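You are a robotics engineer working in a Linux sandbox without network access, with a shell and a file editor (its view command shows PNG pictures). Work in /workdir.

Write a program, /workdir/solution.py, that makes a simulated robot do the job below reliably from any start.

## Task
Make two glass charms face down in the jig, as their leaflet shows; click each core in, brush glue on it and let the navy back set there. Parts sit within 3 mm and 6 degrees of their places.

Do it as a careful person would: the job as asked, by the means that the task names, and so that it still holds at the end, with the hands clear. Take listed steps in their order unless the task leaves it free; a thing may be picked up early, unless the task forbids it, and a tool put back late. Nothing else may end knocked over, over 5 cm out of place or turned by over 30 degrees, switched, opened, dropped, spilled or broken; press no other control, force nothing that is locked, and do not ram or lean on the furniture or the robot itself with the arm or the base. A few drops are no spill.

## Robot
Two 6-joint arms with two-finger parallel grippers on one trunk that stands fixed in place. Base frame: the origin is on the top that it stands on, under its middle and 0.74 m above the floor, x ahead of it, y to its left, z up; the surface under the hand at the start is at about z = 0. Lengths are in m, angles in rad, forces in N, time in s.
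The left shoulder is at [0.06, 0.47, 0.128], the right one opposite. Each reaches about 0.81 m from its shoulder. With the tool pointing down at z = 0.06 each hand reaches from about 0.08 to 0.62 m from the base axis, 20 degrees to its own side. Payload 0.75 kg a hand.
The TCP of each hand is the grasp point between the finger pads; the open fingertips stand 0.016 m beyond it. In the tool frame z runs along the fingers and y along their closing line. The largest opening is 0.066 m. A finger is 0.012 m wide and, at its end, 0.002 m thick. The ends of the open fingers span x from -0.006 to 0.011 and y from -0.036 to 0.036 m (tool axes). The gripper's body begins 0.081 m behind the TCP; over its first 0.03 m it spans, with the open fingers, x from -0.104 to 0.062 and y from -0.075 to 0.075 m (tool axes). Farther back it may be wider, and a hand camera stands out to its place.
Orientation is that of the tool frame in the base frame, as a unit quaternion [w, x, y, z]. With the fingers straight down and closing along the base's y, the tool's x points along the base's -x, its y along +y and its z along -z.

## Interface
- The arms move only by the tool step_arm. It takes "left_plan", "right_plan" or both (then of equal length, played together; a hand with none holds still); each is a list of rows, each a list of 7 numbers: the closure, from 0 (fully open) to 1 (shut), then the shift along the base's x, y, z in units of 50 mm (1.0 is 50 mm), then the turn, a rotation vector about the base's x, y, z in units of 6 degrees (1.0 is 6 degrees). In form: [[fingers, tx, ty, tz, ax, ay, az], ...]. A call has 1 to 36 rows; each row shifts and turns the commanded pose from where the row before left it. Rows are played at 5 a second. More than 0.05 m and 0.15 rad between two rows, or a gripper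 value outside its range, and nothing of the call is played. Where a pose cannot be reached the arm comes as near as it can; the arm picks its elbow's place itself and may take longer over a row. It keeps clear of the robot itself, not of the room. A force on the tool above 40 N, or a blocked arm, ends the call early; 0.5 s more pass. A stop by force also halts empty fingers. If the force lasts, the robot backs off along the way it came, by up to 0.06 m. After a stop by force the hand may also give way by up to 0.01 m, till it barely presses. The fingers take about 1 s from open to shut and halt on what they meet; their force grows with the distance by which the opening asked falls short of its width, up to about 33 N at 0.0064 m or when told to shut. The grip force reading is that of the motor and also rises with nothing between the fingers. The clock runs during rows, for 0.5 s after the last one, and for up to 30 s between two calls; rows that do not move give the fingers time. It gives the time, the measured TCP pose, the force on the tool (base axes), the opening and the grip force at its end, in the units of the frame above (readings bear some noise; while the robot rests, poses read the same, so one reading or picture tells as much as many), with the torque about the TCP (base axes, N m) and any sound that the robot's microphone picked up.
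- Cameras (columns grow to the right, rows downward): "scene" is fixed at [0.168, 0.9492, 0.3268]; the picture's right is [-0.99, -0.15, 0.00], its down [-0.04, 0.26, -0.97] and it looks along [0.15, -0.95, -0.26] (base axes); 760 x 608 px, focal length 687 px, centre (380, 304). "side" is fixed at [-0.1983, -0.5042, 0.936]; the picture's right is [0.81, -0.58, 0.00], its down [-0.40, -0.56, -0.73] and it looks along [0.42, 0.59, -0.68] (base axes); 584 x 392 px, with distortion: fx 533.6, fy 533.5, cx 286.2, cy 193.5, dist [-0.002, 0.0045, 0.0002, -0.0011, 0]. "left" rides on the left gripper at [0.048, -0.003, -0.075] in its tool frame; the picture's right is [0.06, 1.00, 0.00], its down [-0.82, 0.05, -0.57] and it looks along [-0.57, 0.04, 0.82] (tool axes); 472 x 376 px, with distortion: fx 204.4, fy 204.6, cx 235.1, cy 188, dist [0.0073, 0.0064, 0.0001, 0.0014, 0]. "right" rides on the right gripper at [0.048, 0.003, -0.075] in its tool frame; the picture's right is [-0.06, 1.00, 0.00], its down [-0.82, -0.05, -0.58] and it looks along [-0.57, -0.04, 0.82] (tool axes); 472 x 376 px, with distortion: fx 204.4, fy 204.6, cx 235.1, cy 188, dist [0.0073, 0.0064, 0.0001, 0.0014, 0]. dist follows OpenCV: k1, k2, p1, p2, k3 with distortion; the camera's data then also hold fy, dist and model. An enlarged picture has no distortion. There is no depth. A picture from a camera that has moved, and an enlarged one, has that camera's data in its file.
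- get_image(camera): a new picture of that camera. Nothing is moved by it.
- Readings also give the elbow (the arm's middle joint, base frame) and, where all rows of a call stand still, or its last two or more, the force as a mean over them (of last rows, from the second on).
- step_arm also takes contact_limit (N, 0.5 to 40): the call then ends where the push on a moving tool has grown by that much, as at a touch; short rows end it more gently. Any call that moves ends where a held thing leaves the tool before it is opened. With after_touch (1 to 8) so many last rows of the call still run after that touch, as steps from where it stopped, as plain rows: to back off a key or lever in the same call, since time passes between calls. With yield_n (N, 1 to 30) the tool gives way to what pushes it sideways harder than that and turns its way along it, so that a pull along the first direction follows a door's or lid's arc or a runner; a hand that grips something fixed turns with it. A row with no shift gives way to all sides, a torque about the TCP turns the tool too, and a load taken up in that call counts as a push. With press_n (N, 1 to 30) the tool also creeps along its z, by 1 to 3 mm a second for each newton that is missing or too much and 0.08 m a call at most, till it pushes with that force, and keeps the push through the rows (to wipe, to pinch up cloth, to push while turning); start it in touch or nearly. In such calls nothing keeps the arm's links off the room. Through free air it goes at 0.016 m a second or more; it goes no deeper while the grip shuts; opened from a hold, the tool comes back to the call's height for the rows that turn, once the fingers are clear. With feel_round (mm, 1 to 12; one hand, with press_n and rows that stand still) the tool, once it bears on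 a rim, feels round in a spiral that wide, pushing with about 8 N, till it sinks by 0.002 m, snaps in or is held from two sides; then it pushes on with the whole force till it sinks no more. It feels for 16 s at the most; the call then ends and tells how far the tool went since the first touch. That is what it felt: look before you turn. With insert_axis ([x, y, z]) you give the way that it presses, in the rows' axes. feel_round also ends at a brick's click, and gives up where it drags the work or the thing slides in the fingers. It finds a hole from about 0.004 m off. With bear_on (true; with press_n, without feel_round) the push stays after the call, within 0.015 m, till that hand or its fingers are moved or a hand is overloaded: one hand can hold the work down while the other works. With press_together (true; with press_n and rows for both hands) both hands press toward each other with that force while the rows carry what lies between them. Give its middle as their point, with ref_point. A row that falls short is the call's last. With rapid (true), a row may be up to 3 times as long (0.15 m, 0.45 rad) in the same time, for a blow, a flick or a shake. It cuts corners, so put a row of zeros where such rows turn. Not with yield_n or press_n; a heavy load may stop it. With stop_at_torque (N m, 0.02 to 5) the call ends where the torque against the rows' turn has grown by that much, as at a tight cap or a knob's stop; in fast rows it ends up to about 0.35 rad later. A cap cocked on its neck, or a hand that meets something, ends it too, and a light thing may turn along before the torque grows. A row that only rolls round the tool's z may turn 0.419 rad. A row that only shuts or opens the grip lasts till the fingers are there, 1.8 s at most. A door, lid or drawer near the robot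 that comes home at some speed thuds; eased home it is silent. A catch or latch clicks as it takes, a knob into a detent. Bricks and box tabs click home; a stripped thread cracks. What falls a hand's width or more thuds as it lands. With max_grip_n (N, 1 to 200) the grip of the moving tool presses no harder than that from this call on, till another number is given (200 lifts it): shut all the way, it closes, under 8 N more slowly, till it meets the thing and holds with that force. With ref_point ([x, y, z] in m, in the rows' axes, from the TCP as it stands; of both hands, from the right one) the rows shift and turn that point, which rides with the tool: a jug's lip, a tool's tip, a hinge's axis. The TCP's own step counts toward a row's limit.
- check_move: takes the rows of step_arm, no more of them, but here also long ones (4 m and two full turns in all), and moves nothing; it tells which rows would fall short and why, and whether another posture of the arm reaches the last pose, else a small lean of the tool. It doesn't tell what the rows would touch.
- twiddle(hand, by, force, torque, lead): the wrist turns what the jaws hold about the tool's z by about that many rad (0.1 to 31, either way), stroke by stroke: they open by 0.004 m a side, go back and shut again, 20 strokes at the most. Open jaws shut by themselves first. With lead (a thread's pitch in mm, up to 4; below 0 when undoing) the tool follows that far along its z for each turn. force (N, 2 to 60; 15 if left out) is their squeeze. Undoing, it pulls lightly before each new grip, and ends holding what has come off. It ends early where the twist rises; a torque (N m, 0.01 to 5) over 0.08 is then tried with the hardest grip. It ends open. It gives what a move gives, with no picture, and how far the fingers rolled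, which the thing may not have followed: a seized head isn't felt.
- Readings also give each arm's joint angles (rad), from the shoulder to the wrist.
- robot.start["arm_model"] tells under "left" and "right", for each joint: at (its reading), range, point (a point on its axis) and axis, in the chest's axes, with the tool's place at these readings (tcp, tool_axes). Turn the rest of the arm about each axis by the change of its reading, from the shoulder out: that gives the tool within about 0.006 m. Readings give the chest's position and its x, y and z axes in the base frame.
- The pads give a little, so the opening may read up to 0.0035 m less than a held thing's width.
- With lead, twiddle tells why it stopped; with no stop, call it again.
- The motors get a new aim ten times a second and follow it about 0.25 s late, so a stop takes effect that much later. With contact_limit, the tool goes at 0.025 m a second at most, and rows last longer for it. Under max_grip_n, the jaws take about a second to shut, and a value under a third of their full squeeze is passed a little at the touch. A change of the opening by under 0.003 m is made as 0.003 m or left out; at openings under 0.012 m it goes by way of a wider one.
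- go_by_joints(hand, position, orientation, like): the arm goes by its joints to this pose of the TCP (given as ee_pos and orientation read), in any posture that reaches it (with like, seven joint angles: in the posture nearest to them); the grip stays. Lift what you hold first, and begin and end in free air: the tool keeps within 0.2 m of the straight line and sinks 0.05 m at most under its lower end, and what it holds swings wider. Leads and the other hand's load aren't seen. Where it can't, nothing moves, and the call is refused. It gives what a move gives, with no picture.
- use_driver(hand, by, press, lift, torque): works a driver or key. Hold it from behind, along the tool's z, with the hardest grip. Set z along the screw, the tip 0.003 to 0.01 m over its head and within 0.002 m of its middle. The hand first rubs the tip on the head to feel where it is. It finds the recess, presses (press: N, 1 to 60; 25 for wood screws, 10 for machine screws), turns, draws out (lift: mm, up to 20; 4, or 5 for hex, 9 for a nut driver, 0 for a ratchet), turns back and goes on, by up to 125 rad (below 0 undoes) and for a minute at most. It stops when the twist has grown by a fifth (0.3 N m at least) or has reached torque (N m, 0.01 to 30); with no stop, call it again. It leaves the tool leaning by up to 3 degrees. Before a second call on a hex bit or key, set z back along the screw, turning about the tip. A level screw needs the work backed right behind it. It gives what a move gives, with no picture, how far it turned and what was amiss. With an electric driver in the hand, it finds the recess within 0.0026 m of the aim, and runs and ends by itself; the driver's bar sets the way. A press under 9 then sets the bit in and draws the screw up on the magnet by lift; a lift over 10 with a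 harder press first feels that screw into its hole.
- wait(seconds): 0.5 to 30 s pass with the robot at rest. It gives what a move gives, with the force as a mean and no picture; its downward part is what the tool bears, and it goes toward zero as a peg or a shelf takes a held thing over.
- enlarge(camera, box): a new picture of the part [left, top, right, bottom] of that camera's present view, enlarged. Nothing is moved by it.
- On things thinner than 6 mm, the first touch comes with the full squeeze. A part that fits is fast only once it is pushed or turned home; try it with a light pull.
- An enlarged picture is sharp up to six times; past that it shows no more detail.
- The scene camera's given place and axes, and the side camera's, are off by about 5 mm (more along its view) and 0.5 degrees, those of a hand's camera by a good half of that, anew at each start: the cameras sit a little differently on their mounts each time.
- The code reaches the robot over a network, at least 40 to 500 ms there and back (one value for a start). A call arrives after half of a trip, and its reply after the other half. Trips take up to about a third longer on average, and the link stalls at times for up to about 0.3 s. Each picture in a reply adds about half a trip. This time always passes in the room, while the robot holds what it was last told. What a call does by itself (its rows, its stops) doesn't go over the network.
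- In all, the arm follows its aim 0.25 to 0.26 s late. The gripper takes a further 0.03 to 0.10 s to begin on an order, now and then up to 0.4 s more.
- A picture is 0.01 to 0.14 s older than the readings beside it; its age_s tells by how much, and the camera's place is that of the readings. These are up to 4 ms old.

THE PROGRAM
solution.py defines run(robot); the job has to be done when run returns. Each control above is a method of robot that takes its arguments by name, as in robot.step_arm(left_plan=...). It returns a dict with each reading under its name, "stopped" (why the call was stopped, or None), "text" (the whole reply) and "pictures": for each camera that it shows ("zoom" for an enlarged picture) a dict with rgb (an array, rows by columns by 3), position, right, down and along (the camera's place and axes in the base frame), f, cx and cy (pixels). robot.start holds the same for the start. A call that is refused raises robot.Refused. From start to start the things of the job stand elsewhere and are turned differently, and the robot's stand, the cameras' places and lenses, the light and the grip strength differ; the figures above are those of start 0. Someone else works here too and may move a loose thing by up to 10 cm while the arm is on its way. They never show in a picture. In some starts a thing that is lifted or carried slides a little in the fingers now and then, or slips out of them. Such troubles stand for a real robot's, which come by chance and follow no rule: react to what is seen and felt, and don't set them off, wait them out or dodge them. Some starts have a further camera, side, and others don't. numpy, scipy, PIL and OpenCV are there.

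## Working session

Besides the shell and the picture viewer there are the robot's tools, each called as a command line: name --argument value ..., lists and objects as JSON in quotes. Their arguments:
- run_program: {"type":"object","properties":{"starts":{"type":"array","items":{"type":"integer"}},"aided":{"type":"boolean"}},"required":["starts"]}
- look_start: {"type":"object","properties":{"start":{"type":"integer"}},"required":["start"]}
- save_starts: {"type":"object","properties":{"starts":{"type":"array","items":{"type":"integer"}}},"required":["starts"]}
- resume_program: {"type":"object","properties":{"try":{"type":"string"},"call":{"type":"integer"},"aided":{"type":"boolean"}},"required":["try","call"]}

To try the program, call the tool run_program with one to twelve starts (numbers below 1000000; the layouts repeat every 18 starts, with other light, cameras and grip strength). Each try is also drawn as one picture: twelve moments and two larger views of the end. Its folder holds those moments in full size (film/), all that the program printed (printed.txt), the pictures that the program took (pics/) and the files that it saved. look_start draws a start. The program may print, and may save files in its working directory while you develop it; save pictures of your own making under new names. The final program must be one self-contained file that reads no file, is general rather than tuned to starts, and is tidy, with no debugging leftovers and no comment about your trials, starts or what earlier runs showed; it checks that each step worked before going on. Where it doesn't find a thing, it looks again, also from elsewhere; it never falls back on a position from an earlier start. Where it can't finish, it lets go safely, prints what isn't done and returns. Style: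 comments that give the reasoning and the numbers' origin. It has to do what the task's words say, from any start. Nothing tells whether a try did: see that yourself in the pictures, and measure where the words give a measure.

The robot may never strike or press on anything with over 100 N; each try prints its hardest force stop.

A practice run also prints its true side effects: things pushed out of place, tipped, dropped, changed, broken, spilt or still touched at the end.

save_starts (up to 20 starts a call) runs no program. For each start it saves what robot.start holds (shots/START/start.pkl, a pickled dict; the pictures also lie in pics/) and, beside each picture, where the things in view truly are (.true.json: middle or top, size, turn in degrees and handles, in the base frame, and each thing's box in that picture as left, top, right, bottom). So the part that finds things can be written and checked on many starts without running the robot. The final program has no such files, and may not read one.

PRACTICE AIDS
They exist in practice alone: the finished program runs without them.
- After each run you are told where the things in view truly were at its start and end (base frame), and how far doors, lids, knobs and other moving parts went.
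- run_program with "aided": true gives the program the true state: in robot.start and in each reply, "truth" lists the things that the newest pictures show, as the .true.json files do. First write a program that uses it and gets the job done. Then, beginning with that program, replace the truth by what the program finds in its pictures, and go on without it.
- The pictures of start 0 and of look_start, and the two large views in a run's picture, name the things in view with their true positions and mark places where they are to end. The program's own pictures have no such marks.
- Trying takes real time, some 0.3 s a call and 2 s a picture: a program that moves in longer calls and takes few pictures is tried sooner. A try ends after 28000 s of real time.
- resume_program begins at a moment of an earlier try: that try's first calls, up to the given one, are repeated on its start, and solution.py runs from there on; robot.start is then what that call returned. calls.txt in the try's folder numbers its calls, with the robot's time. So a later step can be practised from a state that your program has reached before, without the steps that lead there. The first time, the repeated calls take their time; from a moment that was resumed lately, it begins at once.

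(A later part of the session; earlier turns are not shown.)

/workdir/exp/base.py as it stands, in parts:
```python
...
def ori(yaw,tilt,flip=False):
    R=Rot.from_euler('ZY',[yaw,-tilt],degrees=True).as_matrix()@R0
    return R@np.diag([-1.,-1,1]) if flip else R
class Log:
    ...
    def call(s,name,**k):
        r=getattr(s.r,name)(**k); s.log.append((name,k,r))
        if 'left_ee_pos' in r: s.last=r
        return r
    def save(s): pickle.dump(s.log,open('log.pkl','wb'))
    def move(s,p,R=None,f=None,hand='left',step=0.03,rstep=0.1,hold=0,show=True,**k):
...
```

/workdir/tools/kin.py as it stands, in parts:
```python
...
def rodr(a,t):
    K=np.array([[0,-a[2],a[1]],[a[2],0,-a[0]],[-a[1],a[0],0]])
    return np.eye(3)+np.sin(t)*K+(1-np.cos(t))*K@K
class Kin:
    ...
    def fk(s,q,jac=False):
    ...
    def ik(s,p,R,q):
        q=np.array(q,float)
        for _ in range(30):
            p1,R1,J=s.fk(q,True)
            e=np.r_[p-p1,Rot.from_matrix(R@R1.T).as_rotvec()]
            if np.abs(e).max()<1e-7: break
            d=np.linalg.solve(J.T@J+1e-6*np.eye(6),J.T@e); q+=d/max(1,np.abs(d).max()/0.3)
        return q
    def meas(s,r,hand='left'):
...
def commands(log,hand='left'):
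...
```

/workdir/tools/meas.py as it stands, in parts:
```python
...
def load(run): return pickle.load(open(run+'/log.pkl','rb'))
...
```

run_program --starts '[0,6]' --aided true

```text
start 0: the program ran to its end; ended at 129 s after 99 calls; force stops 1, the hardest at 51 N; side effects: none; picture: runs/009_start0/film.png
truly, at the start (base frame, m): brass bezel middle [0.447, 0.153, 0.004], turned 99.0 degrees; glass cabochon middle [0.224, 0.382, 0.018], turned -82.0 degrees; picture disc middle [0.313, 0.324, 0.019], turned -82.0 degrees; navy card back middle [0.384, 0.333, 0.019], turned -82.0 degrees; brass bezel middle [0.192, 0.097, 0.004], turned 159.0 degrees; glass cabochon middle [0.33, -0.083, 0.018], turned -93.0 degrees; picture disc middle [0.413, -0.017, 0.019], turned -93.0 degrees; navy card back middle [0.485, -0.02, 0.019], turned -93.0 degrees; inked core middle [0.303, 0.393, 0.02], turned -82.0 degrees; inked core middle [0.41, -0.087, 0.02], turned -93.0 degrees; album page middle [0.425, -0.463, 0.017], turned -90.0 degrees; album page middle [0.425, -0.551, 0.017], turned -90.0 degrees; album front cover middle [0.425, -0.375, 0.018], turned -90.0 degrees; page board middle [0.425, -0.375, 0.008], turned -90.0 degrees; nut board middle [0.295, -0.525, 0.004], turned -90.0 degrees; album back cover middle [0.285, -0.375, 0.012], turned -90.0 degrees
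truly, at the end (base frame, m): brass bezel middle [0.447, 0.153, 0.004], turned 99.0 degrees; glass cabochon middle [0.224, 0.382, 0.018], turned -82.0 degrees; picture disc middle [0.313, 0.324, 0.019], turned -82.0 degrees; navy card back middle [0.384, 0.333, 0.019], turned -82.0 degrees; brass bezel middle [0.192, 0.097, 0.004], turned 159.0 degrees; glass cabochon middle [0.33, -0.083, 0.018], turned -93.0 degrees; picture disc middle [0.413, -0.017, 0.019], turned -93.0 degrees; navy card back middle [0.485, -0.02, 0.019], turned -93.0 degrees; inked core middle [0.303, 0.393, 0.02], turned -82.0 degrees; inked core middle [0.41, -0.087, 0.02], turned -93.0 degrees; album page middle [0.425, -0.463, 0.017], turned -90.0 degrees; album page middle [0.425, -0.551, 0.017], turned -90.0 degrees; album front cover middle [0.425, -0.375, 0.018], turned -90.0 degrees; page board middle [0.425, -0.375, 0.008], turned -90.0 degrees; nut board middle [0.295, -0.525, 0.004], turned -90.0 degrees; left layer board middle [0.303, 0.358, 0.009], turned -82.0 degrees
0 0.42 [22.9 20.6 18.8 16.9 16.8 16.8 16.8] [-0.8, 3.3, 28.5]
0 1 [22.6 20.7 18.9 17.2 16.8 16.8 16.8] [-3.6, 5.2, 30.3]
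20 0.42 [22.6 20.2 18.3 17.2 17.1 17.  17.1] [-0.2, 1.5, 6.7]
35 0.42 [33.7 31.8 29.7 27.6 26.1 23.9 21.5 20.6 20.8 21.3] [-3.5, 22.6, 20.2]
-15 0.42 [33.2 30.9 29.1 28.  24.5 22.2 20.6 19.3 18.1 18.1 18.1] [0.6, -1.5, 22.8]
94 t 122.6 cmd [0.17 0.18 0.04] err mm [-4.7  2.   3.1] deg [ 0.58  0.32 -0.26] F [4.6, -10.2, -2.4] gap 0.0381 0.1 None []
95 t 123.8 cmd [0.17  0.18  0.035] err mm [-4.6  1.8  5.9] deg [ 0.11  0.2  -0.26] F [4.4, -5.7, 0.0] gap 0.0381 0.1 None []
96 t 125.2 cmd [ 0.17   0.18  -0.005] err mm [-4.2  0.  44.2] deg [-0.57 -0.07 -0.16] F [0.2, -1.0, -2.6] gap 0.0381 0.1 stopped in row 4 (left hand): the force on the tool changed by as much as was asked; the commanded pose now lies on the row's line, as far along as the tool got []
time: 125.2
left_ee_pos: [0.1658, 0.18, 0.0392]
left_orientation: [0.003, 0.501, 0.865, -0.004]
left_contact_force: [0.2, -1.0, -2.6]
left_ft_torque: [-0.21, -0.15, -0.01]
left_finger_gap: 0.0381
left_gripper_force: 0.1
left_joint angles: [1.22, 0.04, 0.0, 2.201, 0.003, 0.892, 0.166]
left_elbow: [0.085, 0.4029, 0.4251]
right_ee_pos: [0.3952, -0.47, 0.2045]
right_orientation: [-0.006, 0.001, 1.0, 0
97 t 126.3 cmd [0.1658 0.18   0.0492] err mm [-1.7  4.5 -6.4] deg [ 0.58  0.32 -0.16] F [-0.4, -0.6, -8.1] gap 0.0381 0.1 None []
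98 t 127.6 cmd [0.1658 0.18   0.0592] err mm [-1.4  4.4 -7.2] deg [ 0.58  0.32 -0.26] F [-0.9, -1.5, -8.0] gap 0.0381 0.0 None []
99 t 128.8 cmd [0.1658 0.18   0.0692] err mm [-0.6  4.2 -7.4] deg [ 0.58  0.32 -0.26] F [-1.0, -1.1, -7.6] gap 0.0381 0.0 None []

start 6: the program ran to its end; ended at 141 s after 102 calls; force stops 1, the hardest at 52 N; side effects: none; picture: runs/009_start6/film.png
truly, at the start (base frame, m): brass bezel middle [0.405, 0.185, 0.004], turned -65.0 degrees; glass cabochon middle [0.187, 0.374, 0.018], turned -88.0 degrees; picture disc middle [0.269, 0.307, 0.019], turned -88.0 degrees; navy card back middle [0.341, 0.309, 0.019], turned -88.0 degrees; brass bezel middle [0.379, -0.065, 0.008], turned -175.0 degrees; glass cabochon middle [0.18, -0.086, 0.018], turned -80.0 degrees; picture disc middle [0.247, -0.004, 0.019], turned -80.0 degrees; navy card back middle [0.318, 0.009, 0.019], turned -80.0 degrees; inked core middle [0.267, 0.377, 0.02], turned -88.0 degrees; inked core middle [0.259, -0.073, 0.02], turned -80.0 degrees; album page middle [0.375, -0.463, 0.017], turned -90.0 degrees; album page middle [0.375, -0.551, 0.017], turned -90.0 degrees; album front cover middle [0.375, -0.375, 0.018], turned -90.0 degrees; album leaflet middle [0.559, -0.375, 0.133], turned -90.0 degrees; page board middle [0.375, -0.375, 0.008], turned -90.0 degrees; nut board middle [0.245, -0.525, 0.004], turned -90.0 degrees
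truly, at the end (base frame, m): brass bezel middle [0.405, 0.185, 0.004], turned -65.0 degrees; glass cabochon middle [0.187, 0.374, 0.018], turned -88.0 degrees; picture disc middle [0.269, 0.307, 0.019], turned -88.0 degrees; navy card back middle [0.341, 0.309, 0.019], turned -88.0 degrees; brass bezel middle [0.379, -0.065, 0.008], turned -175.0 degrees; glass cabochon middle [0.18, -0.086, 0.018], turned -80.0 degrees; picture disc middle [0.247, -0.004, 0.019], turned -80.0 degrees; navy card back middle [0.318, 0.009, 0.019], turned -80.0 degrees; inked core middle [0.267, 0.377, 0.02], turned -88.0 degrees; inked core middle [0.259, -0.073, 0.02], turned -80.0 degrees; album page middle [0.375, -0.463, 0.017], turned -90.0 degrees; left layer board middle [0.263, 0.342, 0.009], turned -88.0 degrees; album page middle [0.375, -0.551, 0.017], turned -90.0 degrees; album front cover middle [0.375, -0.375, 0.018], turned -90.0 degrees; album leaflet middle [0.559, -0.375, 0.133], turned -90.0 degrees; page board middle [0.375, -0.375, 0.008], turned -90.0 degrees
0 0.42 [24.5 22.4 20.5 18.9 17.5 17.4 17.4 17.4] [-2.7, 5.3, 33.3]
0 1 [25.1 22.7 20.4 18.7 16.9 16.9 16.8 16.8] [-1.0, 4.7, 28.9]
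20 0.42 [24.5 22.6 21.2 18.7 17.3 17.2 17.2 17.2] [-0.7, 2.0, 0.4]
35 0.42 [36.  34.  31.8 29.9 27.6 25.3 23.9 22.8 23.1 23.5] [-5.5, 17.3, 18.5]
-15 0.42 [34.7 33.9 30.8 28.6 26.9 24.9 23.1 21.2 19.4 19.3 19.3] [1.0, -1.6, 20.5]
97 t 134.4 cmd [0.17 0.18 0.04] err mm [-3.1  0.8  5.4] deg [0.27 0.24 0.67] F [4.7, -9.8, -3.1] gap 0.0381 0.0 None []
98 t 135.6 cmd [0.17  0.18  0.035] err mm [-3.1  0.4  8.6] deg [-0.26  0.02  0.67] F [3.1, -6.3, -0.4] gap 0.0381 0.0 None []
99 t 137.1 cmd [ 0.17   0.18  -0.005] err mm [-3.  -0.3 45.4] deg [-0.98 -0.1   0.67] F [0.2, 0.0, -2.1] gap 0.0381 0.0 stopped in row 4 (left hand): the force on the tool changed by as much as was asked; the commanded pose now lies on the row's line, as far along as the tool got []
time: 137.1
left_ee_pos: [0.167, 0.1797, 0.0404]
left_orientation: [0.005, 0.495, 0.869, -0.007]
left_contact_force: [0.2, 0.0, -2.1]
left_ft_torque: [-0.21, -0.08, 0.0]
left_finger_gap: 0.0381
left_gripper_force: 0.0
left_joint angles: [1.215, 0.037, 0.0, 2.201, 0.005, 0.888, 0.176]
left_elbow: [0.085, 0.4039, 0.4259]
right_ee_pos: [0.3961, -0.4696, 0.2047]
right_orientation: [-0.003, -0.001, 1.0
100 t 138.4 cmd [0.167  0.1797 0.0504] err mm [-1.2  4.3 -6.2] deg [0.47 0.13 0.82] F [1.7, -0.4, -7.3] gap 0.0381 0.1 None []
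101 t 139.7 cmd [0.167  0.1797 0.0604] err mm [-1.   4.5 -6.4] deg [0.47 0.13 0.82] F [1.5, -0.5, -8.1] gap 0.0381 0.2 None []
102 t 140.9 cmd [0.167  0.1797 0.0704] err mm [-0.7  4.2 -7.6] deg [0.47 0.13 0.82] F [0.0, -1.1, -7.4] gap 0.0381 0.0 None []
```

```bash
cd /workdir; cat exp/e3.py; python3 - <<'E'
import sys; sys.path.insert(0,'tools')
from meas import *; from kin import *
np.set_printoptions(linewidth=200,suppress=True,precision=1,floatmode='fixed')
log=load('runs/006_start3'); K=Kin(log[0][2]); cm=commands(log); pq=None
calls=[k for n,k,r in log[1:] if n in('step_arm','wait')]
for i,(p,R,r) in enumerate(cm[:45]):
    q=K.meas(r); qc=K.ik(p,R,q); k=calls[i].get('left_plan',[[0]*7])
    if pq is not None: print(i,len(k),'dqc',(qc-pqc)*1e3,'dq',(q-pq)*1e3,'e',(qc-q)*1e3,'rot',np.array(k)[:,4:].sum(0)*105)
    pq,pqc=q,qc
E
```

```text
def run(robot):
    L=Log(robot); K=Kin(robot.start); rng=np.random.default_rng(0)
    def err(T): return (np.array(L.last['left_ee_pos'])-T)*1e3
    def rot(R): return np.degrees(Rot.from_matrix(q2R(L.last['left_orientation'])@R.T).as_rotvec())
    try:
        R=ori(-45,20); T=np.array([0.30,0.15,0.08])
        L.move(T,R,show=False,hold=3)
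        print('repeat from 8 mm above')
        for i in range(6):
            L.move(T+[0,0,0.008],show=False); L.move(T,step=0.002,hold=2,show=False); print(err(T).round(1),rot(R).round(1))
        print('repeat from 20 mm above')
        for i in range(5):
            L.move(T+[0,0,0.02],show=False); L.move(T,step=0.004,hold=2,show=False); print(err(T).round(1),rot(R).round(1))
        print('contact_limit from 10 mm above')
        for i in range(5):
            L.move(T+[0,0,0.01],show=False); L.move(T,step=0.002,hold=2,show=False,contact_limit=30); print(err(T).round(1),rot(R).round(1))
        print('iterate')
        for t in range(5):
            G=T+rng.uniform(-1,1,3)*0.004; out=[]
            for i in range(12):
                e=err(G); L.move(L.cp['left']-0.7e-3*e,hold=1,show=False); out.append(' '.join('%.1f'%x for x in err(G)))
            print(' | '.join(out))
        print('descent')
        L.move(T+[0,0,0.015],show=False,hold=2)
        for i in range(12):
            L.move(L.cp['left']-[0,0,0.002],hold=1,show=False); print(err(T).round(1),rot(R).round(1))
    finally:
        L.save()
1 1 dqc [  0.0 -13.9 -13.1   2.9  26.9  -3.8] dq [ 0.9 -0.4  1.0 -0.1 14.9 -1.4] e [  4.1  -1.8 -19.2  -7.5  15.1   4.3] rot [0.0 0.0 0.0]
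2 6 dqc [ -0.0  13.9  13.1  -2.9 -26.9   3.8] dq [  0.2   0.9  -0.7   0.6 -13.4  -0.2] e [  3.9  11.3  -5.5 -11.1   1.5   8.3] rot [0.0 0.0 0.0]
3 1 dqc [  0.0 -13.9 -13.1   2.9  26.9  -3.8] dq [ 0.6 -0.4  0.7 -0.8 19.0 -0.4] e [  3.3  -2.2 -19.3  -7.4   9.4   4.9] rot [0.0 0.0 0.0]
4 6 dqc [ -0.0  13.9  13.1  -2.9 -26.9   3.8] dq [  3.8   0.1   3.4  -1.8 -16.9   3.6] e [-0.5 11.6 -9.6 -8.5 -0.6  5.1] rot [0.0 0.0 0.0]
5 1 dqc [  0.0 -13.9 -13.1   2.9  26.9  -3.8] dq [-2.7  0.2  0.5  2.2 15.1 -7.5] e [  2.2  -2.6 -23.2  -7.8  11.2   8.8] rot [0.0 0.0 0.0]
6 6 dqc [ -0.0  13.9  13.1  -2.9 -26.9   3.8] dq [ -1.1  -0.2  -0.6   0.2 -15.2   1.3] e [  3.4  11.5  -9.5 -10.9  -0.5  11.4] rot [0.0 0.0 0.0]
7 1 dqc [  0.0 -13.9 -13.1   2.9  26.9  -3.8] dq [-0.1  0.3 -2.9 -0.4 19.0  0.0] e [  3.5  -2.6 -19.7  -7.6   7.4   7.5] rot [0.0 0.0 0.0]
8 6 dqc [ -0.0  13.9  13.1  -2.9 -26.9   3.8] dq [  0.0  -0.2  -0.7   0.4 -15.7  -0.2] e [  3.4  11.5  -6.0 -10.9  -3.8  11.5] rot [0.0 0.0 0.0]
9 1 dqc [  0.0 -13.9 -13.1   2.9  26.9  -3.8] dq [ 0.1 -0.2 -0.1 -0.3 16.0  0.2] e [  3.3  -2.2 -18.9  -7.6   7.0   7.5] rot [0.0 0.0 0.0]
10 6 dqc [ -0.0  13.9  13.1  -2.9 -26.9   3.8] dq [  2.7   0.3   0.3  -1.4 -16.0   5.2] e [ 0.6 11.4 -6.2 -9.2 -3.8  6.1] rot [0.0 0.0 0.0]
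11 1 dqc [  0.0 -13.9 -13.1   2.9  26.9  -3.8] dq [ 0.1 -0.2 -0.1  0.8 17.2 -3.6] e [  0.5  -2.3 -19.2  -7.1   5.9   5.8] rot [0.0 0.0 0.0]
12 6 dqc [ -0.0  13.9  13.1  -2.9 -26.9   3.8] dq [  1.8  -0.1   0.7  -1.9 -17.7   5.0] e [-1.3 11.7 -6.8 -8.1 -3.4  4.7] rot [0.0 0.0 0.0]
13 1 dqc [  0.0 -33.5 -34.0   6.9  67.2  -9.1] dq [ -0.1  -9.2 -17.0   4.3  55.2  -6.5] e [ -1.2 -12.6 -23.8  -5.6   8.6   2.1] rot [0.0 0.0 0.0]
14 8 dqc [ -0.0  33.5  34.0  -6.9 -67.2   9.1] dq [ -1.1   7.5  12.8  -2.0 -58.0   1.0] e [ -0.2  13.3  -2.6 -10.4  -0.6  10.2] rot [0.0 0.0 0.0]
15 1 dqc [  0.0 -33.5 -34.0   6.9  67.2  -9.1] dq [ -0.3  -3.0 -17.0   2.3  58.1  -1.7] e [  0.1 -17.2 -19.6  -5.8   8.5   2.7] rot [0.0 0.0 0.0]
16 8 dqc [ -0.0  33.5  34.0  -6.9 -67.2   9.1] dq [ -1.4  -0.2  17.7  -1.3 -55.2  -0.4] e [  1.5  16.5  -3.4 -11.4  -3.4  12.2] rot [0.0 0.0 0.0]
17 1 dqc [  0.0 -33.5 -34.0   6.9  67.2  -9.1] dq [ -0.2  -0.4 -14.6   2.5  50.4  -4.5] e [  1.7 -16.6 -22.7  -7.1  13.3   7.6] rot [0.0 0.0 0.0]
18 8 dqc [ -0.0  33.5  34.0  -6.9 -67.2   9.1] dq [ -0.4   0.0  15.6  -4.0 -51.8   6.7] e [ 2.0 16.8 -4.4 -9.9 -2.0 10.0] rot [0.0 0.0 0.0]
19 1 dqc [  0.0 -33.5 -34.0   6.9  67.2  -9.1] dq [ -0.7   0.1 -19.1   5.2  56.7  -8.9] e [  2.8 -16.8 -19.2  -8.2   8.4   9.8] rot [0.0 0.0 0.0]
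20 8 dqc [ -0.0  33.5  34.0  -6.9 -67.2   9.1] dq [  1.0   1.2  18.9  -4.1 -55.3   7.7] e [  1.8  15.5  -4.2 -11.0  -3.4  11.2] rot [0.0 0.0 0.0]
21 1 dqc [  0.0 -33.5 -34.0   6.9  67.2  -9.1] dq [  0.4  -3.2 -13.8   1.5  52.8  -1.1] e [  1.4 -14.8 -24.4  -5.5  10.9   3.2] rot [0.0 0.0 0.0]
22 8 dqc [ -0.0  33.5  34.0  -6.9 -67.2   9.1] dq [ -0.5  -0.0  13.5  -0.7 -51.1   0.6] e [  2.0  18.7  -3.9 -11.7  -5.2  11.7] rot [0.0 0.0 0.0]
23 1 dqc [  0.0 -17.3 -16.5   3.6  33.6  -4.7] dq [-0.4  0.4 -1.5  0.8 22.3  0.1] e [  2.3   1.1 -18.9  -8.9   6.1   6.9] rot [0.0 0.0 0.0]
24 7 dqc [ -0.0  17.3  16.5  -3.6 -33.6   4.7] dq [  0.8   3.3   2.8  -0.7 -27.5   0.2] e [  1.6  15.0  -5.2 -11.8  -0.0  11.4] rot [0.0 0.0 0.0]
25 1 dqc [  0.0 -17.3 -16.5   3.6  33.6  -4.7] dq [-0.6  0.3 -1.4 -0.0 24.9  0.1] e [  2.1  -2.6 -20.3  -8.2   8.7   6.6] rot [0.0 0.0 0.0]
26 7 dqc [ -0.0  17.3  16.5  -3.6 -33.6   4.7] dq [  0.5  -0.1   1.5  -0.8 -23.8   0.3] e [  1.7  14.8  -5.3 -11.0  -1.1  11.1] rot [0.0 0.0 0.0]
27 1 dqc [  0.0 -17.3 -16.5   3.6  33.6  -4.7] dq [-0.2  0.2 -0.3  0.4 23.6 -0.9] e [  1.9  -2.7 -21.5  -7.8   8.8   7.2] rot [0.0 0.0 0.0]
28 7 dqc [ -0.0  17.3  16.5  -3.6 -33.6   4.7] dq [  0.6  -0.6   3.4  -1.1 -23.2   2.3] e [  1.3  15.2  -8.5 -10.4  -1.6   9.6] rot [0.0 0.0 0.0]
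29 1 dqc [  0.0 -17.3 -16.5   3.6  33.6  -4.7] dq [ 0.1  0.5 -1.6  0.2 26.6 -0.6] e [  1.2  -2.6 -23.3  -6.9   5.5   5.5] rot [0.0 0.0 0.0]
30 7 dqc [ -0.0  17.3  16.5  -3.6 -33.6   4.7] dq [ -0.5  -0.6  -0.1   0.1 -22.7   0.3] e [  1.7  15.2  -6.8 -10.6  -5.4   9.9] rot [0.0 0.0 0.0]
31 1 dqc [  0.0 -17.3 -16.5   3.6  33.6  -4.7] dq [ 0.6  0.9 -1.0  0.2 21.0 -0.3] e [  1.1  -3.0 -22.2  -7.1   7.2   5.4] rot [0.0 0.0 0.0]
32 7 dqc [ -0.0  17.3  16.5  -3.6 -33.6   4.7] dq [  0.1  -0.4   0.3  -0.6 -23.0   1.2] e [  1.0  14.7  -6.0 -10.1  -3.3   9.0] rot [0.0 0.0 0.0]
33 2 dqc [ -1.4  17.7  -3.3  -0.9 -14.5   0.2] dq [  0.0  16.4   0.6  -1.6 -16.0   0.2] e [-0.5 16.1 -9.8 -9.4 -1.8  9.0] rot [0.0 0.0 0.0]
34 2 dqc [-1.5  6.7 -4.3  0.5 -2.5 -1.7] dq [-0.4  6.1 -0.0  0.1  0.6  0.2] e [ -1.6  16.8 -14.1  -9.0  -4.9   7.1] rot [0.0 0.0 0.0]
35 2 dqc [-1.2  4.4 -7.9  1.0  3.4 -2.1] dq [-2.4  6.2 -0.8  0.0 -1.9 -0.7] e [ -0.4  15.0 -21.2  -8.0   0.4   5.7] rot [0.0 0.0 0.0]
36 2 dqc [ 0.7  1.2 -9.4  0.6  8.2 -0.2] dq [ -0.5   0.2 -10.2   0.6   3.5  -0.5] e [  0.8  16.1 -20.4  -8.0   5.1   6.0] rot [0.0 0.0 0.0]
37 2 dqc [ 1.0 -0.9  1.6 -0.6 -0.7  1.5] dq [ 0.5  0.5 -1.8 -0.1  1.7  0.3] e [  1.3  14.7 -17.0  -8.5   2.7   7.2] rot [0.0 0.0 0.0]
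38 2 dqc [ 0.8 -1.2  2.7 -0.6 -1.4  1.3] dq [ 0.4 -0.2 -0.3  0.1  0.1  0.1] e [  1.7  13.6 -14.0  -9.2   1.2   8.4] rot [0.0 0.0 0.0]
39 2 dqc [ 0.4 -1.2  3.2 -0.4 -1.9  0.8] dq [ 0.6  0.3 -0.1 -0.5 -0.8  0.9] e [  1.5  12.2 -10.8  -9.2   0.1   8.3] rot [0.0 0.0 0.0]
40 2 dqc [-0.1 -1.7  3.5 -0.2 -1.9  0.1] dq [ 0.0 -0.0  0.3  0.0 -0.0  0.0] e [ 1.3 10.5 -7.6 -9.3 -1.8  8.4] rot [0.0 0.0 0.0]
41 2 dqc [-0.2 -1.5  3.1 -0.1 -1.5 -0.0] dq [ 0.0  0.3  0.7  0.6 -3.1 -0.0] e [  1.1   8.7  -5.2 -10.0  -0.3   8.4] rot [0.0 0.0 0.0]
42 2 dqc [-0.4 -2.3  3.8  0.0 -1.5 -0.3] dq [ 0.1  0.2  2.1 -0.2  0.2  0.1] e [ 0.6  6.2 -3.5 -9.8 -2.0  8.0] rot [0.0 0.0 0.0]
43 2 dqc [-0.5 -1.7  0.8  0.4  0.9 -0.8] dq [ 0.0 -0.0  1.0 -0.6  0.1  0.1] e [ 0.1  4.5 -3.7 -8.9 -1.2  7.1] rot [0.0 0.0 0.0]
44 2 dqc [-0.5 -1.4 -0.5  0.5  1.8 -0.9] dq [-0.1  0.4  0.3 -0.0 -0.3 -0.0] e [-0.3  2.7 -4.5 -8.4  0.9  6.2] rot [0.0 0.0 0.0]
```

```bash
cd /workdir; cat > exp/e7.py <<'E'
def run(robot):
    L=Log(robot); K=Kin(robot.start); rng=np.random.default_rng(0)
    try:
        R=ori(-45,10); T=np.array([0.30,0.15,0.10])
        L.move(T,R,show=False,hold=3)
        q=K.meas(L.last); qc=K.ik(T,R,q)
        def jmove(d,n=1,hold=0):
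            qc[:]+=d; p,R=K.fk(qc); L.move(p,R,show=False,hold=hold,step=max(1e-9,np.linalg.norm(p-L.cp['left'])/n*1.001))
        s=np.array([1,1,1,1,-1,1.])
        for mag in(1e-5,3e-4,1e-3,3e-3):
            jmove(s*.04,6,1)
            for i in range(10): jmove(s*mag)
            s=-s
        for mag in(1e-5,1e-4,3e-4,1e-3):
            d=np.array([.3,1,-1])*s[0]; L.move(L.cp['left']+d*.015,step=.003,show=False,hold=1)
            for i in range(10): L.move(L.cp['left']+d*mag,show=False)
            s=-s
        d=np.array([.3,1,-1])*s[0]; L.move(L.cp['left']+d*.015,step=.003,show=False,hold=1)
        for i in range(6): L.move(L.cp['left'],show=False)
        for i in range(6): L.call('wait',seconds=2)
        for i in range(6): L.move(L.cp['left']+d*1e-5*5,step=1.5e-5,show=False)
    finally:
        L.save()
E
cat exp/base.py tools/kin.py exp/e7.py > solution.py
cat > tools/jl.py <<'E'
import sys; sys.path.insert(0,'tools')
from meas import *; from kin import *
np.set_printoptions(linewidth=200,suppress=True,formatter={'float':lambda x:'%5.1f'%x})
log=load(sys.argv[1]); K=Kin(log[0][2]); cm=commands(log); pq=None
calls=[k for n,k,r in log[1:] if n in('step_arm','wait')]
for i,(p,R,r) in enumerate(cm):
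    q=K.meas(r); qc=K.ik(p,R,q); k=calls[i].get('left_plan',[]); pp=np.array(r['left_ee_pos'])
    if pq is not None and int(sys.argv[2])<=i<int(sys.argv[3]): print(i,len(k),'%.1f'%((qc-pqc)[1]*1e3),'e',(qc-q)*1e3,'dp',(pp-ppp)*1e3)
    pq,pqc,ppp=q,qc,pp
E
```

```text
(no output)
```

run_program --starts '[0]' --aided true

```text
start 0: the program ran to its end; ended at 118 s after 108 calls; force stops 0; side effects: none; picture: runs/010_start0/film.png
truly, at the start (base frame, m): brass bezel middle [0.447, 0.153, 0.004], turned 99.0 degrees; glass cabochon middle [0.224, 0.382, 0.018], turned -82.0 degrees; picture disc middle [0.313, 0.324, 0.019], turned -82.0 degrees; navy card back middle [0.384, 0.333, 0.019], turned -82.0 degrees; brass bezel middle [0.192, 0.097, 0.004], turned 159.0 degrees; glass cabochon middle [0.33, -0.083, 0.018], turned -93.0 degrees; picture disc middle [0.413, -0.017, 0.019], turned -93.0 degrees; navy card back middle [0.485, -0.02, 0.019], turned -93.0 degrees; inked core middle [0.303, 0.393, 0.02], turned -82.0 degrees; inked core middle [0.41, -0.087, 0.02], turned -93.0 degrees; album page middle [0.425, -0.463, 0.017], turned -90.0 degrees; album page middle [0.425, -0.551, 0.017], turned -90.0 degrees; album front cover middle [0.425, -0.375, 0.018], turned -90.0 degrees; page board middle [0.425, -0.375, 0.008], turned -90.0 degrees; nut board middle [0.295, -0.525, 0.004], turned -90.0 degrees; album back cover middle [0.285, -0.375, 0.012], turned -90.0 degrees
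truly, at the end (base frame, m): brass bezel middle [0.447, 0.153, 0.004], turned 99.0 degrees; glass cabochon middle [0.224, 0.382, 0.018], turned -82.0 degrees; picture disc middle [0.313, 0.324, 0.019], turned -82.0 degrees; navy card back middle [0.384, 0.333, 0.019], turned -82.0 degrees; brass bezel middle [0.192, 0.097, 0.004], turned 159.0 degrees; glass cabochon middle [0.33, -0.083, 0.018], turned -93.0 degrees; picture disc middle [0.413, -0.017, 0.019], turned -93.0 degrees; navy card back middle [0.485, -0.02, 0.019], turned -93.0 degrees; inked core middle [0.303, 0.393, 0.02], turned -82.0 degrees; inked core middle [0.41, -0.087, 0.02], turned -93.0 degrees; album page middle [0.425, -0.463, 0.017], turned -90.0 degrees; album page middle [0.425, -0.551, 0.017], turned -90.0 degrees; album front cover middle [0.425, -0.375, 0.018], turned -90.0 degrees; left layer board middle [0.303, 0.358, 0.009], turned -82.0 degrees; page board middle [0.425, -0.375, 0.008], turned -90.0 degrees; nut board middle [0.295, -0.525, 0.004], turned -90.0 degrees
```

```bash
cd /workdir; python3 tools/jl.py runs/010_start0 0 200
```

```text
1 7 40.0 e [  6.6   9.1  -6.1  -1.8   2.3   6.1] dp [-20.1  -9.4 -22.6]
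2 1 0.0 e [  6.5   8.4  -6.1  -1.6   1.6   6.0] dp [ -0.1   0.1  -0.3]
3 1 0.0 e [  6.4   8.4  -6.7  -1.7   2.0   6.0] dp [ -0.1   0.0  -0.2]
4 1 0.0 e [  6.5   8.1  -6.9  -1.6   2.2   6.0] dp [  0.0   0.1  -0.2]
5 1 0.0 e [  6.3   8.1  -7.4  -1.7   2.3   6.0] dp [ -0.2   0.1  -0.2]
6 1 0.0 e [  6.0   7.3  -7.1  -1.1   1.5   4.6] dp [  0.0   0.0  -0.2]
7 1 0.0 e [  6.0   6.8  -7.1  -1.1   1.4   4.6] dp [ -0.1   0.1  -0.1]
8 1 0.0 e [  5.5   7.6  -8.2  -0.8   1.7   4.3] dp [ -0.2   0.2   0.0]
9 1 0.0 e [  5.5   7.4  -8.6  -0.8   1.8   4.3] dp [ -0.1   0.1  -0.2]
10 1 0.0 e [  5.3   7.4  -8.7  -0.9   1.9   4.3] dp [ -0.1   0.0  -0.1]
11 1 0.0 e [  5.5   7.3  -9.0  -1.3   2.6   4.5] dp [  0.0   0.0  -0.1]
12 7 -40.0 e [  2.7 -22.5 -17.4  -7.7   5.1   4.3] dp [ 18.6   8.5  12.3]
13 1 -0.3 e [  2.8 -22.5 -17.2  -8.2   5.2   4.2] dp [  0.1  -0.1   0.3]
14 1 -0.3 e [  2.2 -21.8 -16.8  -8.9   5.7   3.9] dp [  0.0  -0.3   0.5]
15 1 -0.3 e [  1.8 -21.9 -16.5  -9.3   5.8   3.6] dp [  0.1  -0.2   0.3]
16 1 -0.3 e [  1.4 -21.2 -17.1  -9.2   6.2   3.1] dp [ -0.1   0.1   0.3]
17 1 -0.3 e [  1.1 -21.6 -16.3  -9.5   5.8   2.9] dp [  0.1  -0.1   0.3]
18 1 -0.3 e [  1.4 -21.3 -16.1  -3.4   6.0   2.5] dp [  1.3   0.5   0.4]
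19 1 -0.3 e [  1.1 -21.4 -15.8  -3.7   6.1   2.2] dp [  0.1  -0.2   0.3]
20 1 -0.3 e [  0.6 -21.0 -15.7  -4.4   5.9   1.9] dp [ -0.1  -0.1   0.3]
21 1 -0.3 e [  0.5 -21.2 -15.2  -4.6   5.4   1.7] dp [  0.1   0.1   0.3]
22 1 -0.3 e [  0.4 -20.7 -15.6  -4.8   5.6   1.5] dp [  0.1   0.0   0.2]
23 7 40.0 e [  7.1  16.5 -12.7   1.0   6.3   3.7] dp [-17.8  -7.3 -10.9]
24 1 1.0 e [  4.4  16.0 -13.2   1.8   7.1  -0.4] dp [ -1.5  -0.5  -1.0]
25 1 1.0 e [  5.4  16.4 -14.7   3.4   9.5   1.8] dp [  0.1   0.2  -0.9]
26 1 1.0 e [  4.5  13.4 -14.5   3.9   7.3   0.2] dp [ -1.1   0.1  -1.8]
27 1 1.0 e [  4.9  14.9 -14.3   3.3   8.0   1.3] dp [ -0.4  -0.4  -0.1]
28 1 1.0 e [  3.7  15.4 -13.0   4.5   6.0   2.1] dp [ -0.7  -0.5   0.0]
29 1 1.0 e [  3.2  10.4 -13.0   1.1   7.0   2.5] dp [ -1.2  -0.2  -2.6]
30 1 1.0 e [  4.5   9.4 -11.9  -2.2   3.0   4.9] dp [ -0.9   0.2  -0.8]
31 1 1.0 e [  5.5  10.4 -11.4  -1.4   4.9   6.0] dp [  0.2  -0.3  -0.1]
32 1 1.0 e [  5.2  11.5 -12.3  -0.1   7.7   7.2] dp [ -0.4  -0.4  -0.4]
33 1 1.0 e [  4.7  12.2 -11.5   1.3   6.9   6.4] dp [ -0.4  -0.2  -0.2]
34 7 -40.0 e [  3.8 -21.9 -17.4  -9.5   5.0   8.1] dp [ 18.5   8.4  11.2]
35 1 -3.0 e [  5.4 -23.8 -20.0 -12.2   8.4   8.4] dp [  1.7   0.8   0.5]
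36 1 -3.0 e [  5.4 -21.0 -19.3  -9.6   7.3   6.9] dp [  2.1   0.8   3.3]
37 1 -3.0 e [  5.3 -23.1 -19.2 -10.6   6.7   7.3] dp [  1.5   0.5   1.2]
38 1 -3.0 e [  3.2 -20.7 -20.9  -7.8   7.1   2.9] dp [  1.0   0.7   2.5]
39 1 -3.0 e [  5.4 -21.5 -22.1 -10.2   8.0   5.9] dp [  1.9   1.2   1.3]
40 1 -3.0 e [  2.5 -19.7 -23.1  -8.3  10.4   5.7] dp [  1.1  -0.1   2.5]
41 1 -3.0 e [  4.5 -22.0 -19.1  -8.5   3.9   4.4] dp [  2.2   1.2   2.2]
42 1 -3.0 e [  4.4 -23.2 -19.3 -10.8   5.3   2.8] dp [  1.4   0.3   1.5]
43 1 -3.0 e [  1.3 -21.9 -21.8  -1.1   9.0   0.2] dp [  2.0   0.8   1.9]
44 1 -3.0 e [  2.5 -21.2 -17.9  -4.6   6.7   2.2] dp [  2.0   0.0   3.4]
45 9 -7.6 e [  3.4 -20.2 -11.7  -2.8   6.7   2.9] dp [  5.9  14.2 -12.5]
46 1 -0.0 e [  3.9 -19.7 -12.7  -3.0   7.3   3.1] dp [ -0.1   0.2   0.0]
47 1 -0.0 e [  3.9 -19.6 -12.8  -3.0   7.2   3.1] dp [  0.0   0.1   0.0]
48 1 -0.0 e [  4.0 -19.2 -13.1  -2.9   7.2   3.2] dp [  0.0   0.1   0.0]
49 1 -0.0 e [  4.0 -18.5 -13.9  -2.9   7.5   3.1] dp [ -0.1   0.1   0.1]
50 1 -0.0 e [  4.0 -18.5 -13.9  -2.9   7.4   3.1] dp [  0.0   0.0   0.0]
51 1 -0.0 e [  3.8 -17.9 -13.7  -3.0   7.0   3.0] dp [ -0.1   0.0   0.3]
52 1 -0.0 e [  4.0 -17.2 -14.1  -3.2   7.7   3.1] dp [  0.0   0.1   0.1]
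53 1 -0.0 e [  3.9 -16.7 -14.4  -3.2   7.8   3.1] dp [  0.0   0.0   0.0]
54 1 -0.0 e [  4.3 -16.7 -14.3  -3.9   7.0   2.5] dp [  0.0   0.1   0.1]
55 1 -0.0 e [  4.3 -16.1 -14.8  -3.8   7.4   2.5] dp [  0.0   0.0   0.1]
56 9 7.6 e [  5.7  -7.6 -25.7  -4.6  14.2   6.0] dp [ -5.0 -13.6  14.9]
57 1 0.1 e [  5.9  -7.4 -25.2  -4.9  14.8   6.3] dp [  0.1  -0.2   0.3]
58 1 0.1 e [  5.8  -7.0 -25.2  -4.6  15.0   6.3] dp [  0.1  -0.1   0.3]
59 1 0.1 e [  5.9  -6.7 -25.4  -4.7  15.2   6.5] dp [  0.0  -0.1   0.2]
60 1 0.1 e [  5.3  -6.9 -24.8  -4.6  14.9   5.2] dp [ -0.2  -0.3   0.2]
61 1 0.1 e [  4.7  -6.8 -24.8  -4.5  15.2   5.0] dp [ -0.1  -0.3   0.2]
62 1 0.1 e [  4.0  -6.9 -22.8  -4.1  10.9   3.8] dp [ -0.3  -0.1   0.5]
63 1 0.1 e [  3.7  -6.6 -22.1  -4.4  10.6   3.8] dp [ -0.1  -0.4   0.5]
64 1 0.1 e [  4.0  -5.8 -22.7  -4.7  11.9   4.1] dp [  0.1  -0.1   0.2]
65 1 0.1 e [  4.3  -5.6 -22.8  -4.7  12.2   4.4] dp [  0.1  -0.1   0.2]
66 1 0.1 e [  4.9  -5.5 -22.3  -4.6  11.8   4.8] dp [  0.2   0.1   0.3]
67 9 -7.9 e [  3.5 -13.5  -8.3  -2.0   6.0   3.3] dp [  6.0  12.7 -13.9]
68 1 -0.1 e [  4.3 -13.4  -7.6  -3.0   5.1   4.6] dp [  0.3   0.4  -0.1]
69 1 -0.1 e [  5.1 -12.8  -6.7  -3.2   3.5   5.7] dp [  0.2   0.5   0.2]
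70 1 -0.1 e [  5.8 -12.5  -8.6  -3.2   4.9   6.2] dp [  0.1   0.7  -0.7]
71 1 -0.1 e [  5.1 -12.9  -9.6  -3.4   5.2   5.5] dp [ -0.3   0.3  -0.7]
72 1 -0.1 e [  4.4 -13.0  -8.6  -3.3   4.1   4.7] dp [ -0.1   0.1  -0.1]
73 1 -0.1 e [  4.8 -12.4  -9.0  -2.7   4.7   4.4] dp [  0.3   0.4  -0.3]
74 1 -0.1 e [  4.0 -11.9 -11.3  -3.0   5.2   3.7] dp [ -0.6   0.6  -0.7]
75 1 -0.1 e [  3.3 -11.8 -10.4  -2.9   3.9   2.9] dp [ -0.1   0.1   0.0]
76 1 -0.1 e [  2.7 -11.9  -9.3  -2.7   2.8   2.2] dp [  0.0   0.1  -0.1]
77 1 -0.1 e [  3.1 -11.8 -10.3  -2.6   4.4   3.0] dp [  0.3   0.4  -0.4]
78 9 7.0 e [  6.5  -3.6 -25.8  -4.9  15.2   6.7] dp [ -5.1 -12.6  13.6]
79 1 0.6 e [  6.2  -2.2 -25.2  -5.5  14.7   6.9] dp [ -0.4  -1.2   1.7]
80 1 0.6 e [  6.2  -1.8 -24.5  -4.6  13.8   6.3] dp [ -0.1  -1.0   1.3]
81 1 0.7 e [  7.1  -1.7 -26.3  -4.7  13.6   8.0] dp [ -0.3  -0.4   0.5]
82 1 0.7 e [  6.2  -0.5 -24.3  -4.6  14.4   6.7] dp [ -0.1  -1.8   2.1]
83 1 0.7 e [  5.8   0.1 -23.4  -4.7  15.0   6.0] dp [ -0.2  -1.5   1.5]
84 1 0.7 e [  6.2   1.5 -25.1  -4.1  15.0   6.3] dp [ -0.4  -0.4   1.1]
85 1 0.7 e [  5.1   1.5 -22.9  -4.9  14.0   5.0] dp [ -0.4  -1.8   1.6]
86 1 0.8 e [  4.8   2.0 -23.7  -4.7  14.0   4.4] dp [ -0.4  -0.8   0.9]
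87 1 0.8 e [  5.0   3.2 -22.8  -3.9  11.4   4.5] dp [ -0.2  -0.7   1.7]
88 1 0.8 e [  6.1   3.9 -24.9  -4.5  13.4   6.2] dp [ -0.2  -0.7   0.7]
89 9 -10.0 e [  1.9  -6.1  -6.9  -1.7   4.0   1.5] dp [  5.5  11.6 -13.6]
90 1 -0.0 e [  2.0  -6.0  -7.4  -1.7   3.9   1.5] dp [ -0.1   0.2  -0.1]
91 1 -0.0 e [  2.4  -6.0  -7.6  -2.6   4.0   2.0] dp [  0.0   0.1  -0.1]
92 1 -0.0 e [  2.4  -6.0  -7.9  -2.6   4.0   2.0] dp [ -0.1   0.1  -0.1]
93 1 -0.0 e [  2.7  -5.5  -9.3  -2.8   5.6   1.3] dp [  0.0   0.1  -0.1]
94 1 -0.0 e [  3.2  -5.7  -9.7  -3.1   5.0   1.5] dp [  0.0   0.3  -0.2]
95 1 0.0 e [  3.2  -5.7  -9.7  -3.1   5.0   1.5] dp [  0.0   0.0   0.0]
96 0 -0.0 e [  3.6  -5.4 -10.5  -3.3   5.3   1.8] dp [ -0.1   0.2  -0.1]
97 0 -0.0 e [  3.8  -4.8 -11.2  -3.2   5.4   1.9] dp [  0.0   0.2  -0.1]
98 0 0.0 e [  3.9  -4.6 -11.3  -2.8   6.1   1.8] dp [  0.1   0.0   0.0]
99 0 0.0 e [  4.0  -4.4 -11.6  -2.8   7.1   1.9] dp [  0.1   0.0   0.1]
100 0 0.0 e [  4.4  -4.3 -11.8  -3.1   7.0   3.2] dp [  0.0   0.1   0.0]
101 0 0.0 e [  4.6  -4.4 -11.6  -3.1   7.1   3.2] dp [  0.1   0.0   0.0]
102 5 -0.0 e [  4.4  -4.3 -11.4  -3.0   6.7   3.1] dp [  0.0   0.0   0.1]
103 5 -0.0 e [  4.5  -4.4 -11.0  -3.0   6.6   3.0] dp [  0.1   0.0   0.0]
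104 5 -0.0 e [  4.3  -4.4 -10.8  -3.0   6.4   2.9] dp [  0.0   0.0   0.0]
105 5 -0.0 e [  4.7  -4.0 -10.9  -3.5   7.2   3.1] dp [  0.0   0.0   0.0]
106 5 -0.0 e [  4.6  -3.9 -10.6  -3.5   6.9   3.0] dp [  0.0   0.0   0.1]
107 5 -0.0 e [  4.4  -3.9 -10.4  -3.5   6.7   2.9] dp [  0.0   0.0   0.0]
```

```bash
cd /workdir; cat > tools/tq.py <<'E'
import sys; sys.path.insert(0,'tools')
from meas import *; from kin import *
np.set_printoptions(linewidth=200,suppress=True,precision=2)
def frames(K,q):
    R=np.eye(3); t=np.zeros(3); A=[];Q=[]
    for i in range(6):
        A.append(R@K.ax[i]); Q.append(R@K.pt[i]+t); Ri=rodr(K.ax[i],q[i]-K.at[i]); t=t+R@(K.pt[i]-Ri@K.pt[i]); R=R@Ri
    return np.array(A),np.array(Q),R@K.tcp+t,R@K.R
def grav(K,q):
    A,Q,p,R=frames(K,q); C=[(Q[1]+Q[2])/2,(Q[2]+Q[3])/2,(Q[3]+Q[4])/2,(Q[4]+Q[5])/2,p-R[:,2]*.10]; m=[.8,.35,.4,.12,.8]; tau=np.zeros(6)
    for i in range(1,6):
        for j in range(i-1,5): tau[i]+=A[i]@np.cross(C[j]-Q[i],[0,0,-9.81*m[j]])
    return tau
for run in sys.argv[1:]:
    log=load(run); K=Kin(log[0][2]); E=[];T=[];G=[]
    for p,R,r in commands(log)[:90]:
        if r['stopped']: break
        q=K.meas(r); qc=K.ik(p,R,q); J=K.fk(q,True)[2]
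        E.append((qc-q)*1e3); T.append(-J.T@np.r_[r.get('left_mean force',r['left_contact_force']),r['left_ft_torque']]); G.append(grav(K,q))
    E,T,G=map(np.array,(E,T,G)); print(run,len(E))
    for i in range(6):
        A=np.c_[E[:,i],G[:,i],np.ones(len(E))]; c=np.linalg.lstsq(A,T[:,i],rcond=None)[0]
        print(i+1,'K %.0f'%(c[0]*1e3),'centre per Nm %.2f const %.1f'%(-c[1]/c[0],-c[2]/c[0]),'res mrad %.1f'%(np.std(A@c-T[:,i])/c[0]),'tau range',np.percentile(T[:,i],[3,15,85,97]),'G',G[:,i].min().round(1),G[:,i].max().round(1))
E
python3 tools/tq.py runs/008_start* runs/010_start0
```

```text
runs/008_start0 28
1 K 20 centre per Nm -0.00 const -3.8 res mrad 27.5 tau range [-1.   -0.57  0.64  0.85] G 0.0 0.0
2 K -22 centre per Nm -4.28 const 1.7 res mrad -23.1 tau range [-1.85 -1.3   0.3   0.6 ] G 2.4 8.9
3 K 56 centre per Nm 11.51 const -59.3 res mrad 52.2 tau range [-4.15 -3.81  3.3   3.93] G 3.6 4.2
4 K 10 centre per Nm 26.27 const 2.6 res mrad 17.4 tau range [-0.36 -0.24  0.18  0.28] G -0.3 0.4
5 K -44 centre per Nm 48.73 const 3.4 res mrad -41.8 tau range [-3.   -2.58  2.03  2.7 ] G -0.4 0.2
6 K 0 centre per Nm 2401338.12 const 20.9 res mrad 266.4 tau range [-0.07 -0.04  0.03  0.06] G -0.0 0.0
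runs/008_start1 28
1 K 26 centre per Nm -0.00 const -4.6 res mrad 23.1 tau range [-1.06 -0.62  0.61  1.16] G 0.0 0.0
2 K -21 centre per Nm -10.75 const 33.7 res mrad -31.7 tau range [-2.38 -1.8   0.39  0.84] G 2.4 8.9
3 K 63 centre per Nm -19.01 const 67.3 res mrad 54.6 tau range [-4.75 -4.48  3.76  4.4 ] G 3.6 4.2
4 K 8 centre per Nm 15.13 const 0.2 res mrad 26.4 tau range [-0.4  -0.3   0.29  0.39] G -0.3 0.4
5 K -42 centre per Nm 79.07 const 0.2 res mrad -50.6 tau range [-3.53 -2.95  2.39  3.23] G -0.4 0.3
6 K 0 centre per Nm 330603.56 const 100.2 res mrad 364.4 tau range [-0.08 -0.07  0.02  0.05] G -0.0 0.0
runs/008_start14 29
1 K 31 centre per Nm -0.00 const -5.3 res mrad 17.4 tau range [-0.95 -0.5   0.68  0.96] G 0.0 0.0
2 K -13 centre per Nm -13.56 const 39.1 res mrad -45.9 tau range [-1.83 -1.38  0.34  0.51] G 2.3 8.9
3 K 53 centre per Nm 12.37 const -61.4 res mrad 59.5 tau range [-4.19 -3.98  3.55  4.1 ] G 3.6 4.2
4 K 10 centre per Nm 14.24 const 0.1 res mrad 20.1 tau range [-0.37 -0.25  0.26  0.35] G -0.3 0.4
5 K -35 centre per Nm 80.27 const 7.4 res mrad -58.1 tau range [-3.05 -2.64  2.23  3.06] G -0.4 0.2
6 K 1 centre per Nm 40834.22 const 6.4 res mrad 40.6 tau range [-0.07 -0.04  0.03  0.07] G -0.0 0.0
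runs/008_start6 28
1 K 26 centre per Nm -0.00 const -5.7 res mrad 18.8 tau range [-0.94 -0.48  0.65  0.95] G 0.0 0.0
2 K -19 centre per Nm -6.77 const 11.4 res mrad -26.2 tau range [-2.05 -1.36  0.13  0.57] G 2.4 8.9
3 K 54 centre per Nm 0.73 const -9.3 res mrad 54.8 tau range [-4.19 -3.76  3.34  3.72] G 3.6 4.2
4 K 9 centre per Nm 23.62 const 3.7 res mrad 19.4 tau range [-0.4  -0.26  0.22  0.29] G -0.3 0.4
5 K -41 centre per Nm 65.56 const -1.7 res mrad -46.5 tau range [-2.96 -2.67  2.08  2.77] G -0.4 0.2
6 K -0 centre per Nm -319147.85 const -22.8 res mrad -470.8 tau range [-0.07 -0.05  0.04  0.06] G -0.0 0.0
runs/010_start0 90
1 K 88 centre per Nm -0.00 const 4.7 res mrad 2.7 tau range [-0.47 -0.32  0.25  0.47] G 0.0 0.0
2 K 82 centre per Nm 64.73 const -365.7 res mrad 10.8 tau range [-2.57 -1.98  1.2   1.72] G 5.5 5.7
3 K 292 centre per Nm -8.84 const 17.0 res mrad 4.1 tau range [-3.17 -2.41  2.74  3.2 ] G 3.6 3.9
4 K 24 centre per Nm 53.64 const -4.2 res mrad 4.2 tau range [-0.28 -0.16  0.14  0.19] G -0.0 0.0
5 K -141 centre per Nm 171.64 const -13.3 res mrad -5.6 tau range [-1.33 -0.63  1.46  1.88] G 0.1 0.2
6 K -0 centre per Nm 143738779.84 const -72.7 res mrad -413.4 tau range [-0.07 -0.05  0.04  0.08] G -0.0 0.0
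```

```bash
cd /workdir; cat > exp/e8.py <<'E'
def run(robot):
    L=Log(robot); K=Kin(robot.start); rng=np.random.default_rng(0)
    def pos(): return np.array(L.last['left_ee_pos'])
    def jcmd(d,dz=0,n=None,hold=0):
        q=K.meas(L.last); qc=K.ik(L.cp['left']+[0,0,dz],L.cR['left'],q); p,R=K.fk(qc+d)
        dist=np.linalg.norm(p-L.cp['left'])
        n=n or int(np.clip(np.ceil(dist/.0003),1,6))
        L.move(p,R,show=False,hold=hold,step=max(1e-9,dist/n*1.001))
    def trimB(T,R,centre):
        out=[]; L.move(T+[0,0,.03],R,show=False); L.move(T+[0,0,.004],step=.006,show=False)
        way=np.zeros(6); q0=K.meas(L.last)
        L.move(L.cp['left']+np.r_[(T-pos())[:2]*.7,(T-pos())[2]*.6],step=.002,show=False)
        centred=False
        for it in range(16):
            q=K.meas(L.last); e=T-pos(); out.append('%.1f/%.1f'%(np.hypot(*e[:2])*1e3,-e[2]*1e3))
            moved=np.abs(q-q0)>.0012; way[moved]=np.sign(q-q0)[moved]; q0=q
            if np.hypot(*e[:2])<.0003 and e[2]>-.0007: break
            J=K.fk(q,True)[2][:3]; x=np.linalg.solve(np.c_[J[:,0],J[:,4],[0,0,1]],e); d=np.zeros(6)
            for i,v,w in((0,x[0],.0025),(4,x[1],.005)):
                if abs(v)*np.linalg.norm(J[:2,i])>.00017:
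                    d[i]=.75*v+(np.sign(v)*w if way[i]*v<0 else 0); way[i]=np.sign(v)
            dz=.65*x[2] if x[2]<-.0007 else 0
            if centre and dz==0 and not centred:
                centred=True; d[1]-=way[1]*.008; d[2]-=way[2]*.004
            jcmd(d,dz)
        p=pos(); L.call('wait',seconds=2); print(len(out),' '.join(out),'drift',((pos()-p)*1e3).round(1))
    try:
        P=[([.31,.20,.06],-45,0),([.31,.12,.06],-55,22),([.42,-.02,.06],-55,22),([.22,.40,.06],-25,0),([.31,.2,.06],0,0),([.23,-.06,.06],-70,10)]
        for centre in(False,True):
            print('centre',centre)
            for p,y,t in P:
                L.move(np.array(p)+[0,0,.1],ori(y,t),show=False); trimB(np.array(p),ori(y,t),centre); L.move(np.array(p)+[0,0,.1],show=False)
    finally:
        L.save()
E
cat exp/base.py tools/kin.py exp/e8.py > solution.py
```

```text
(no output)
```

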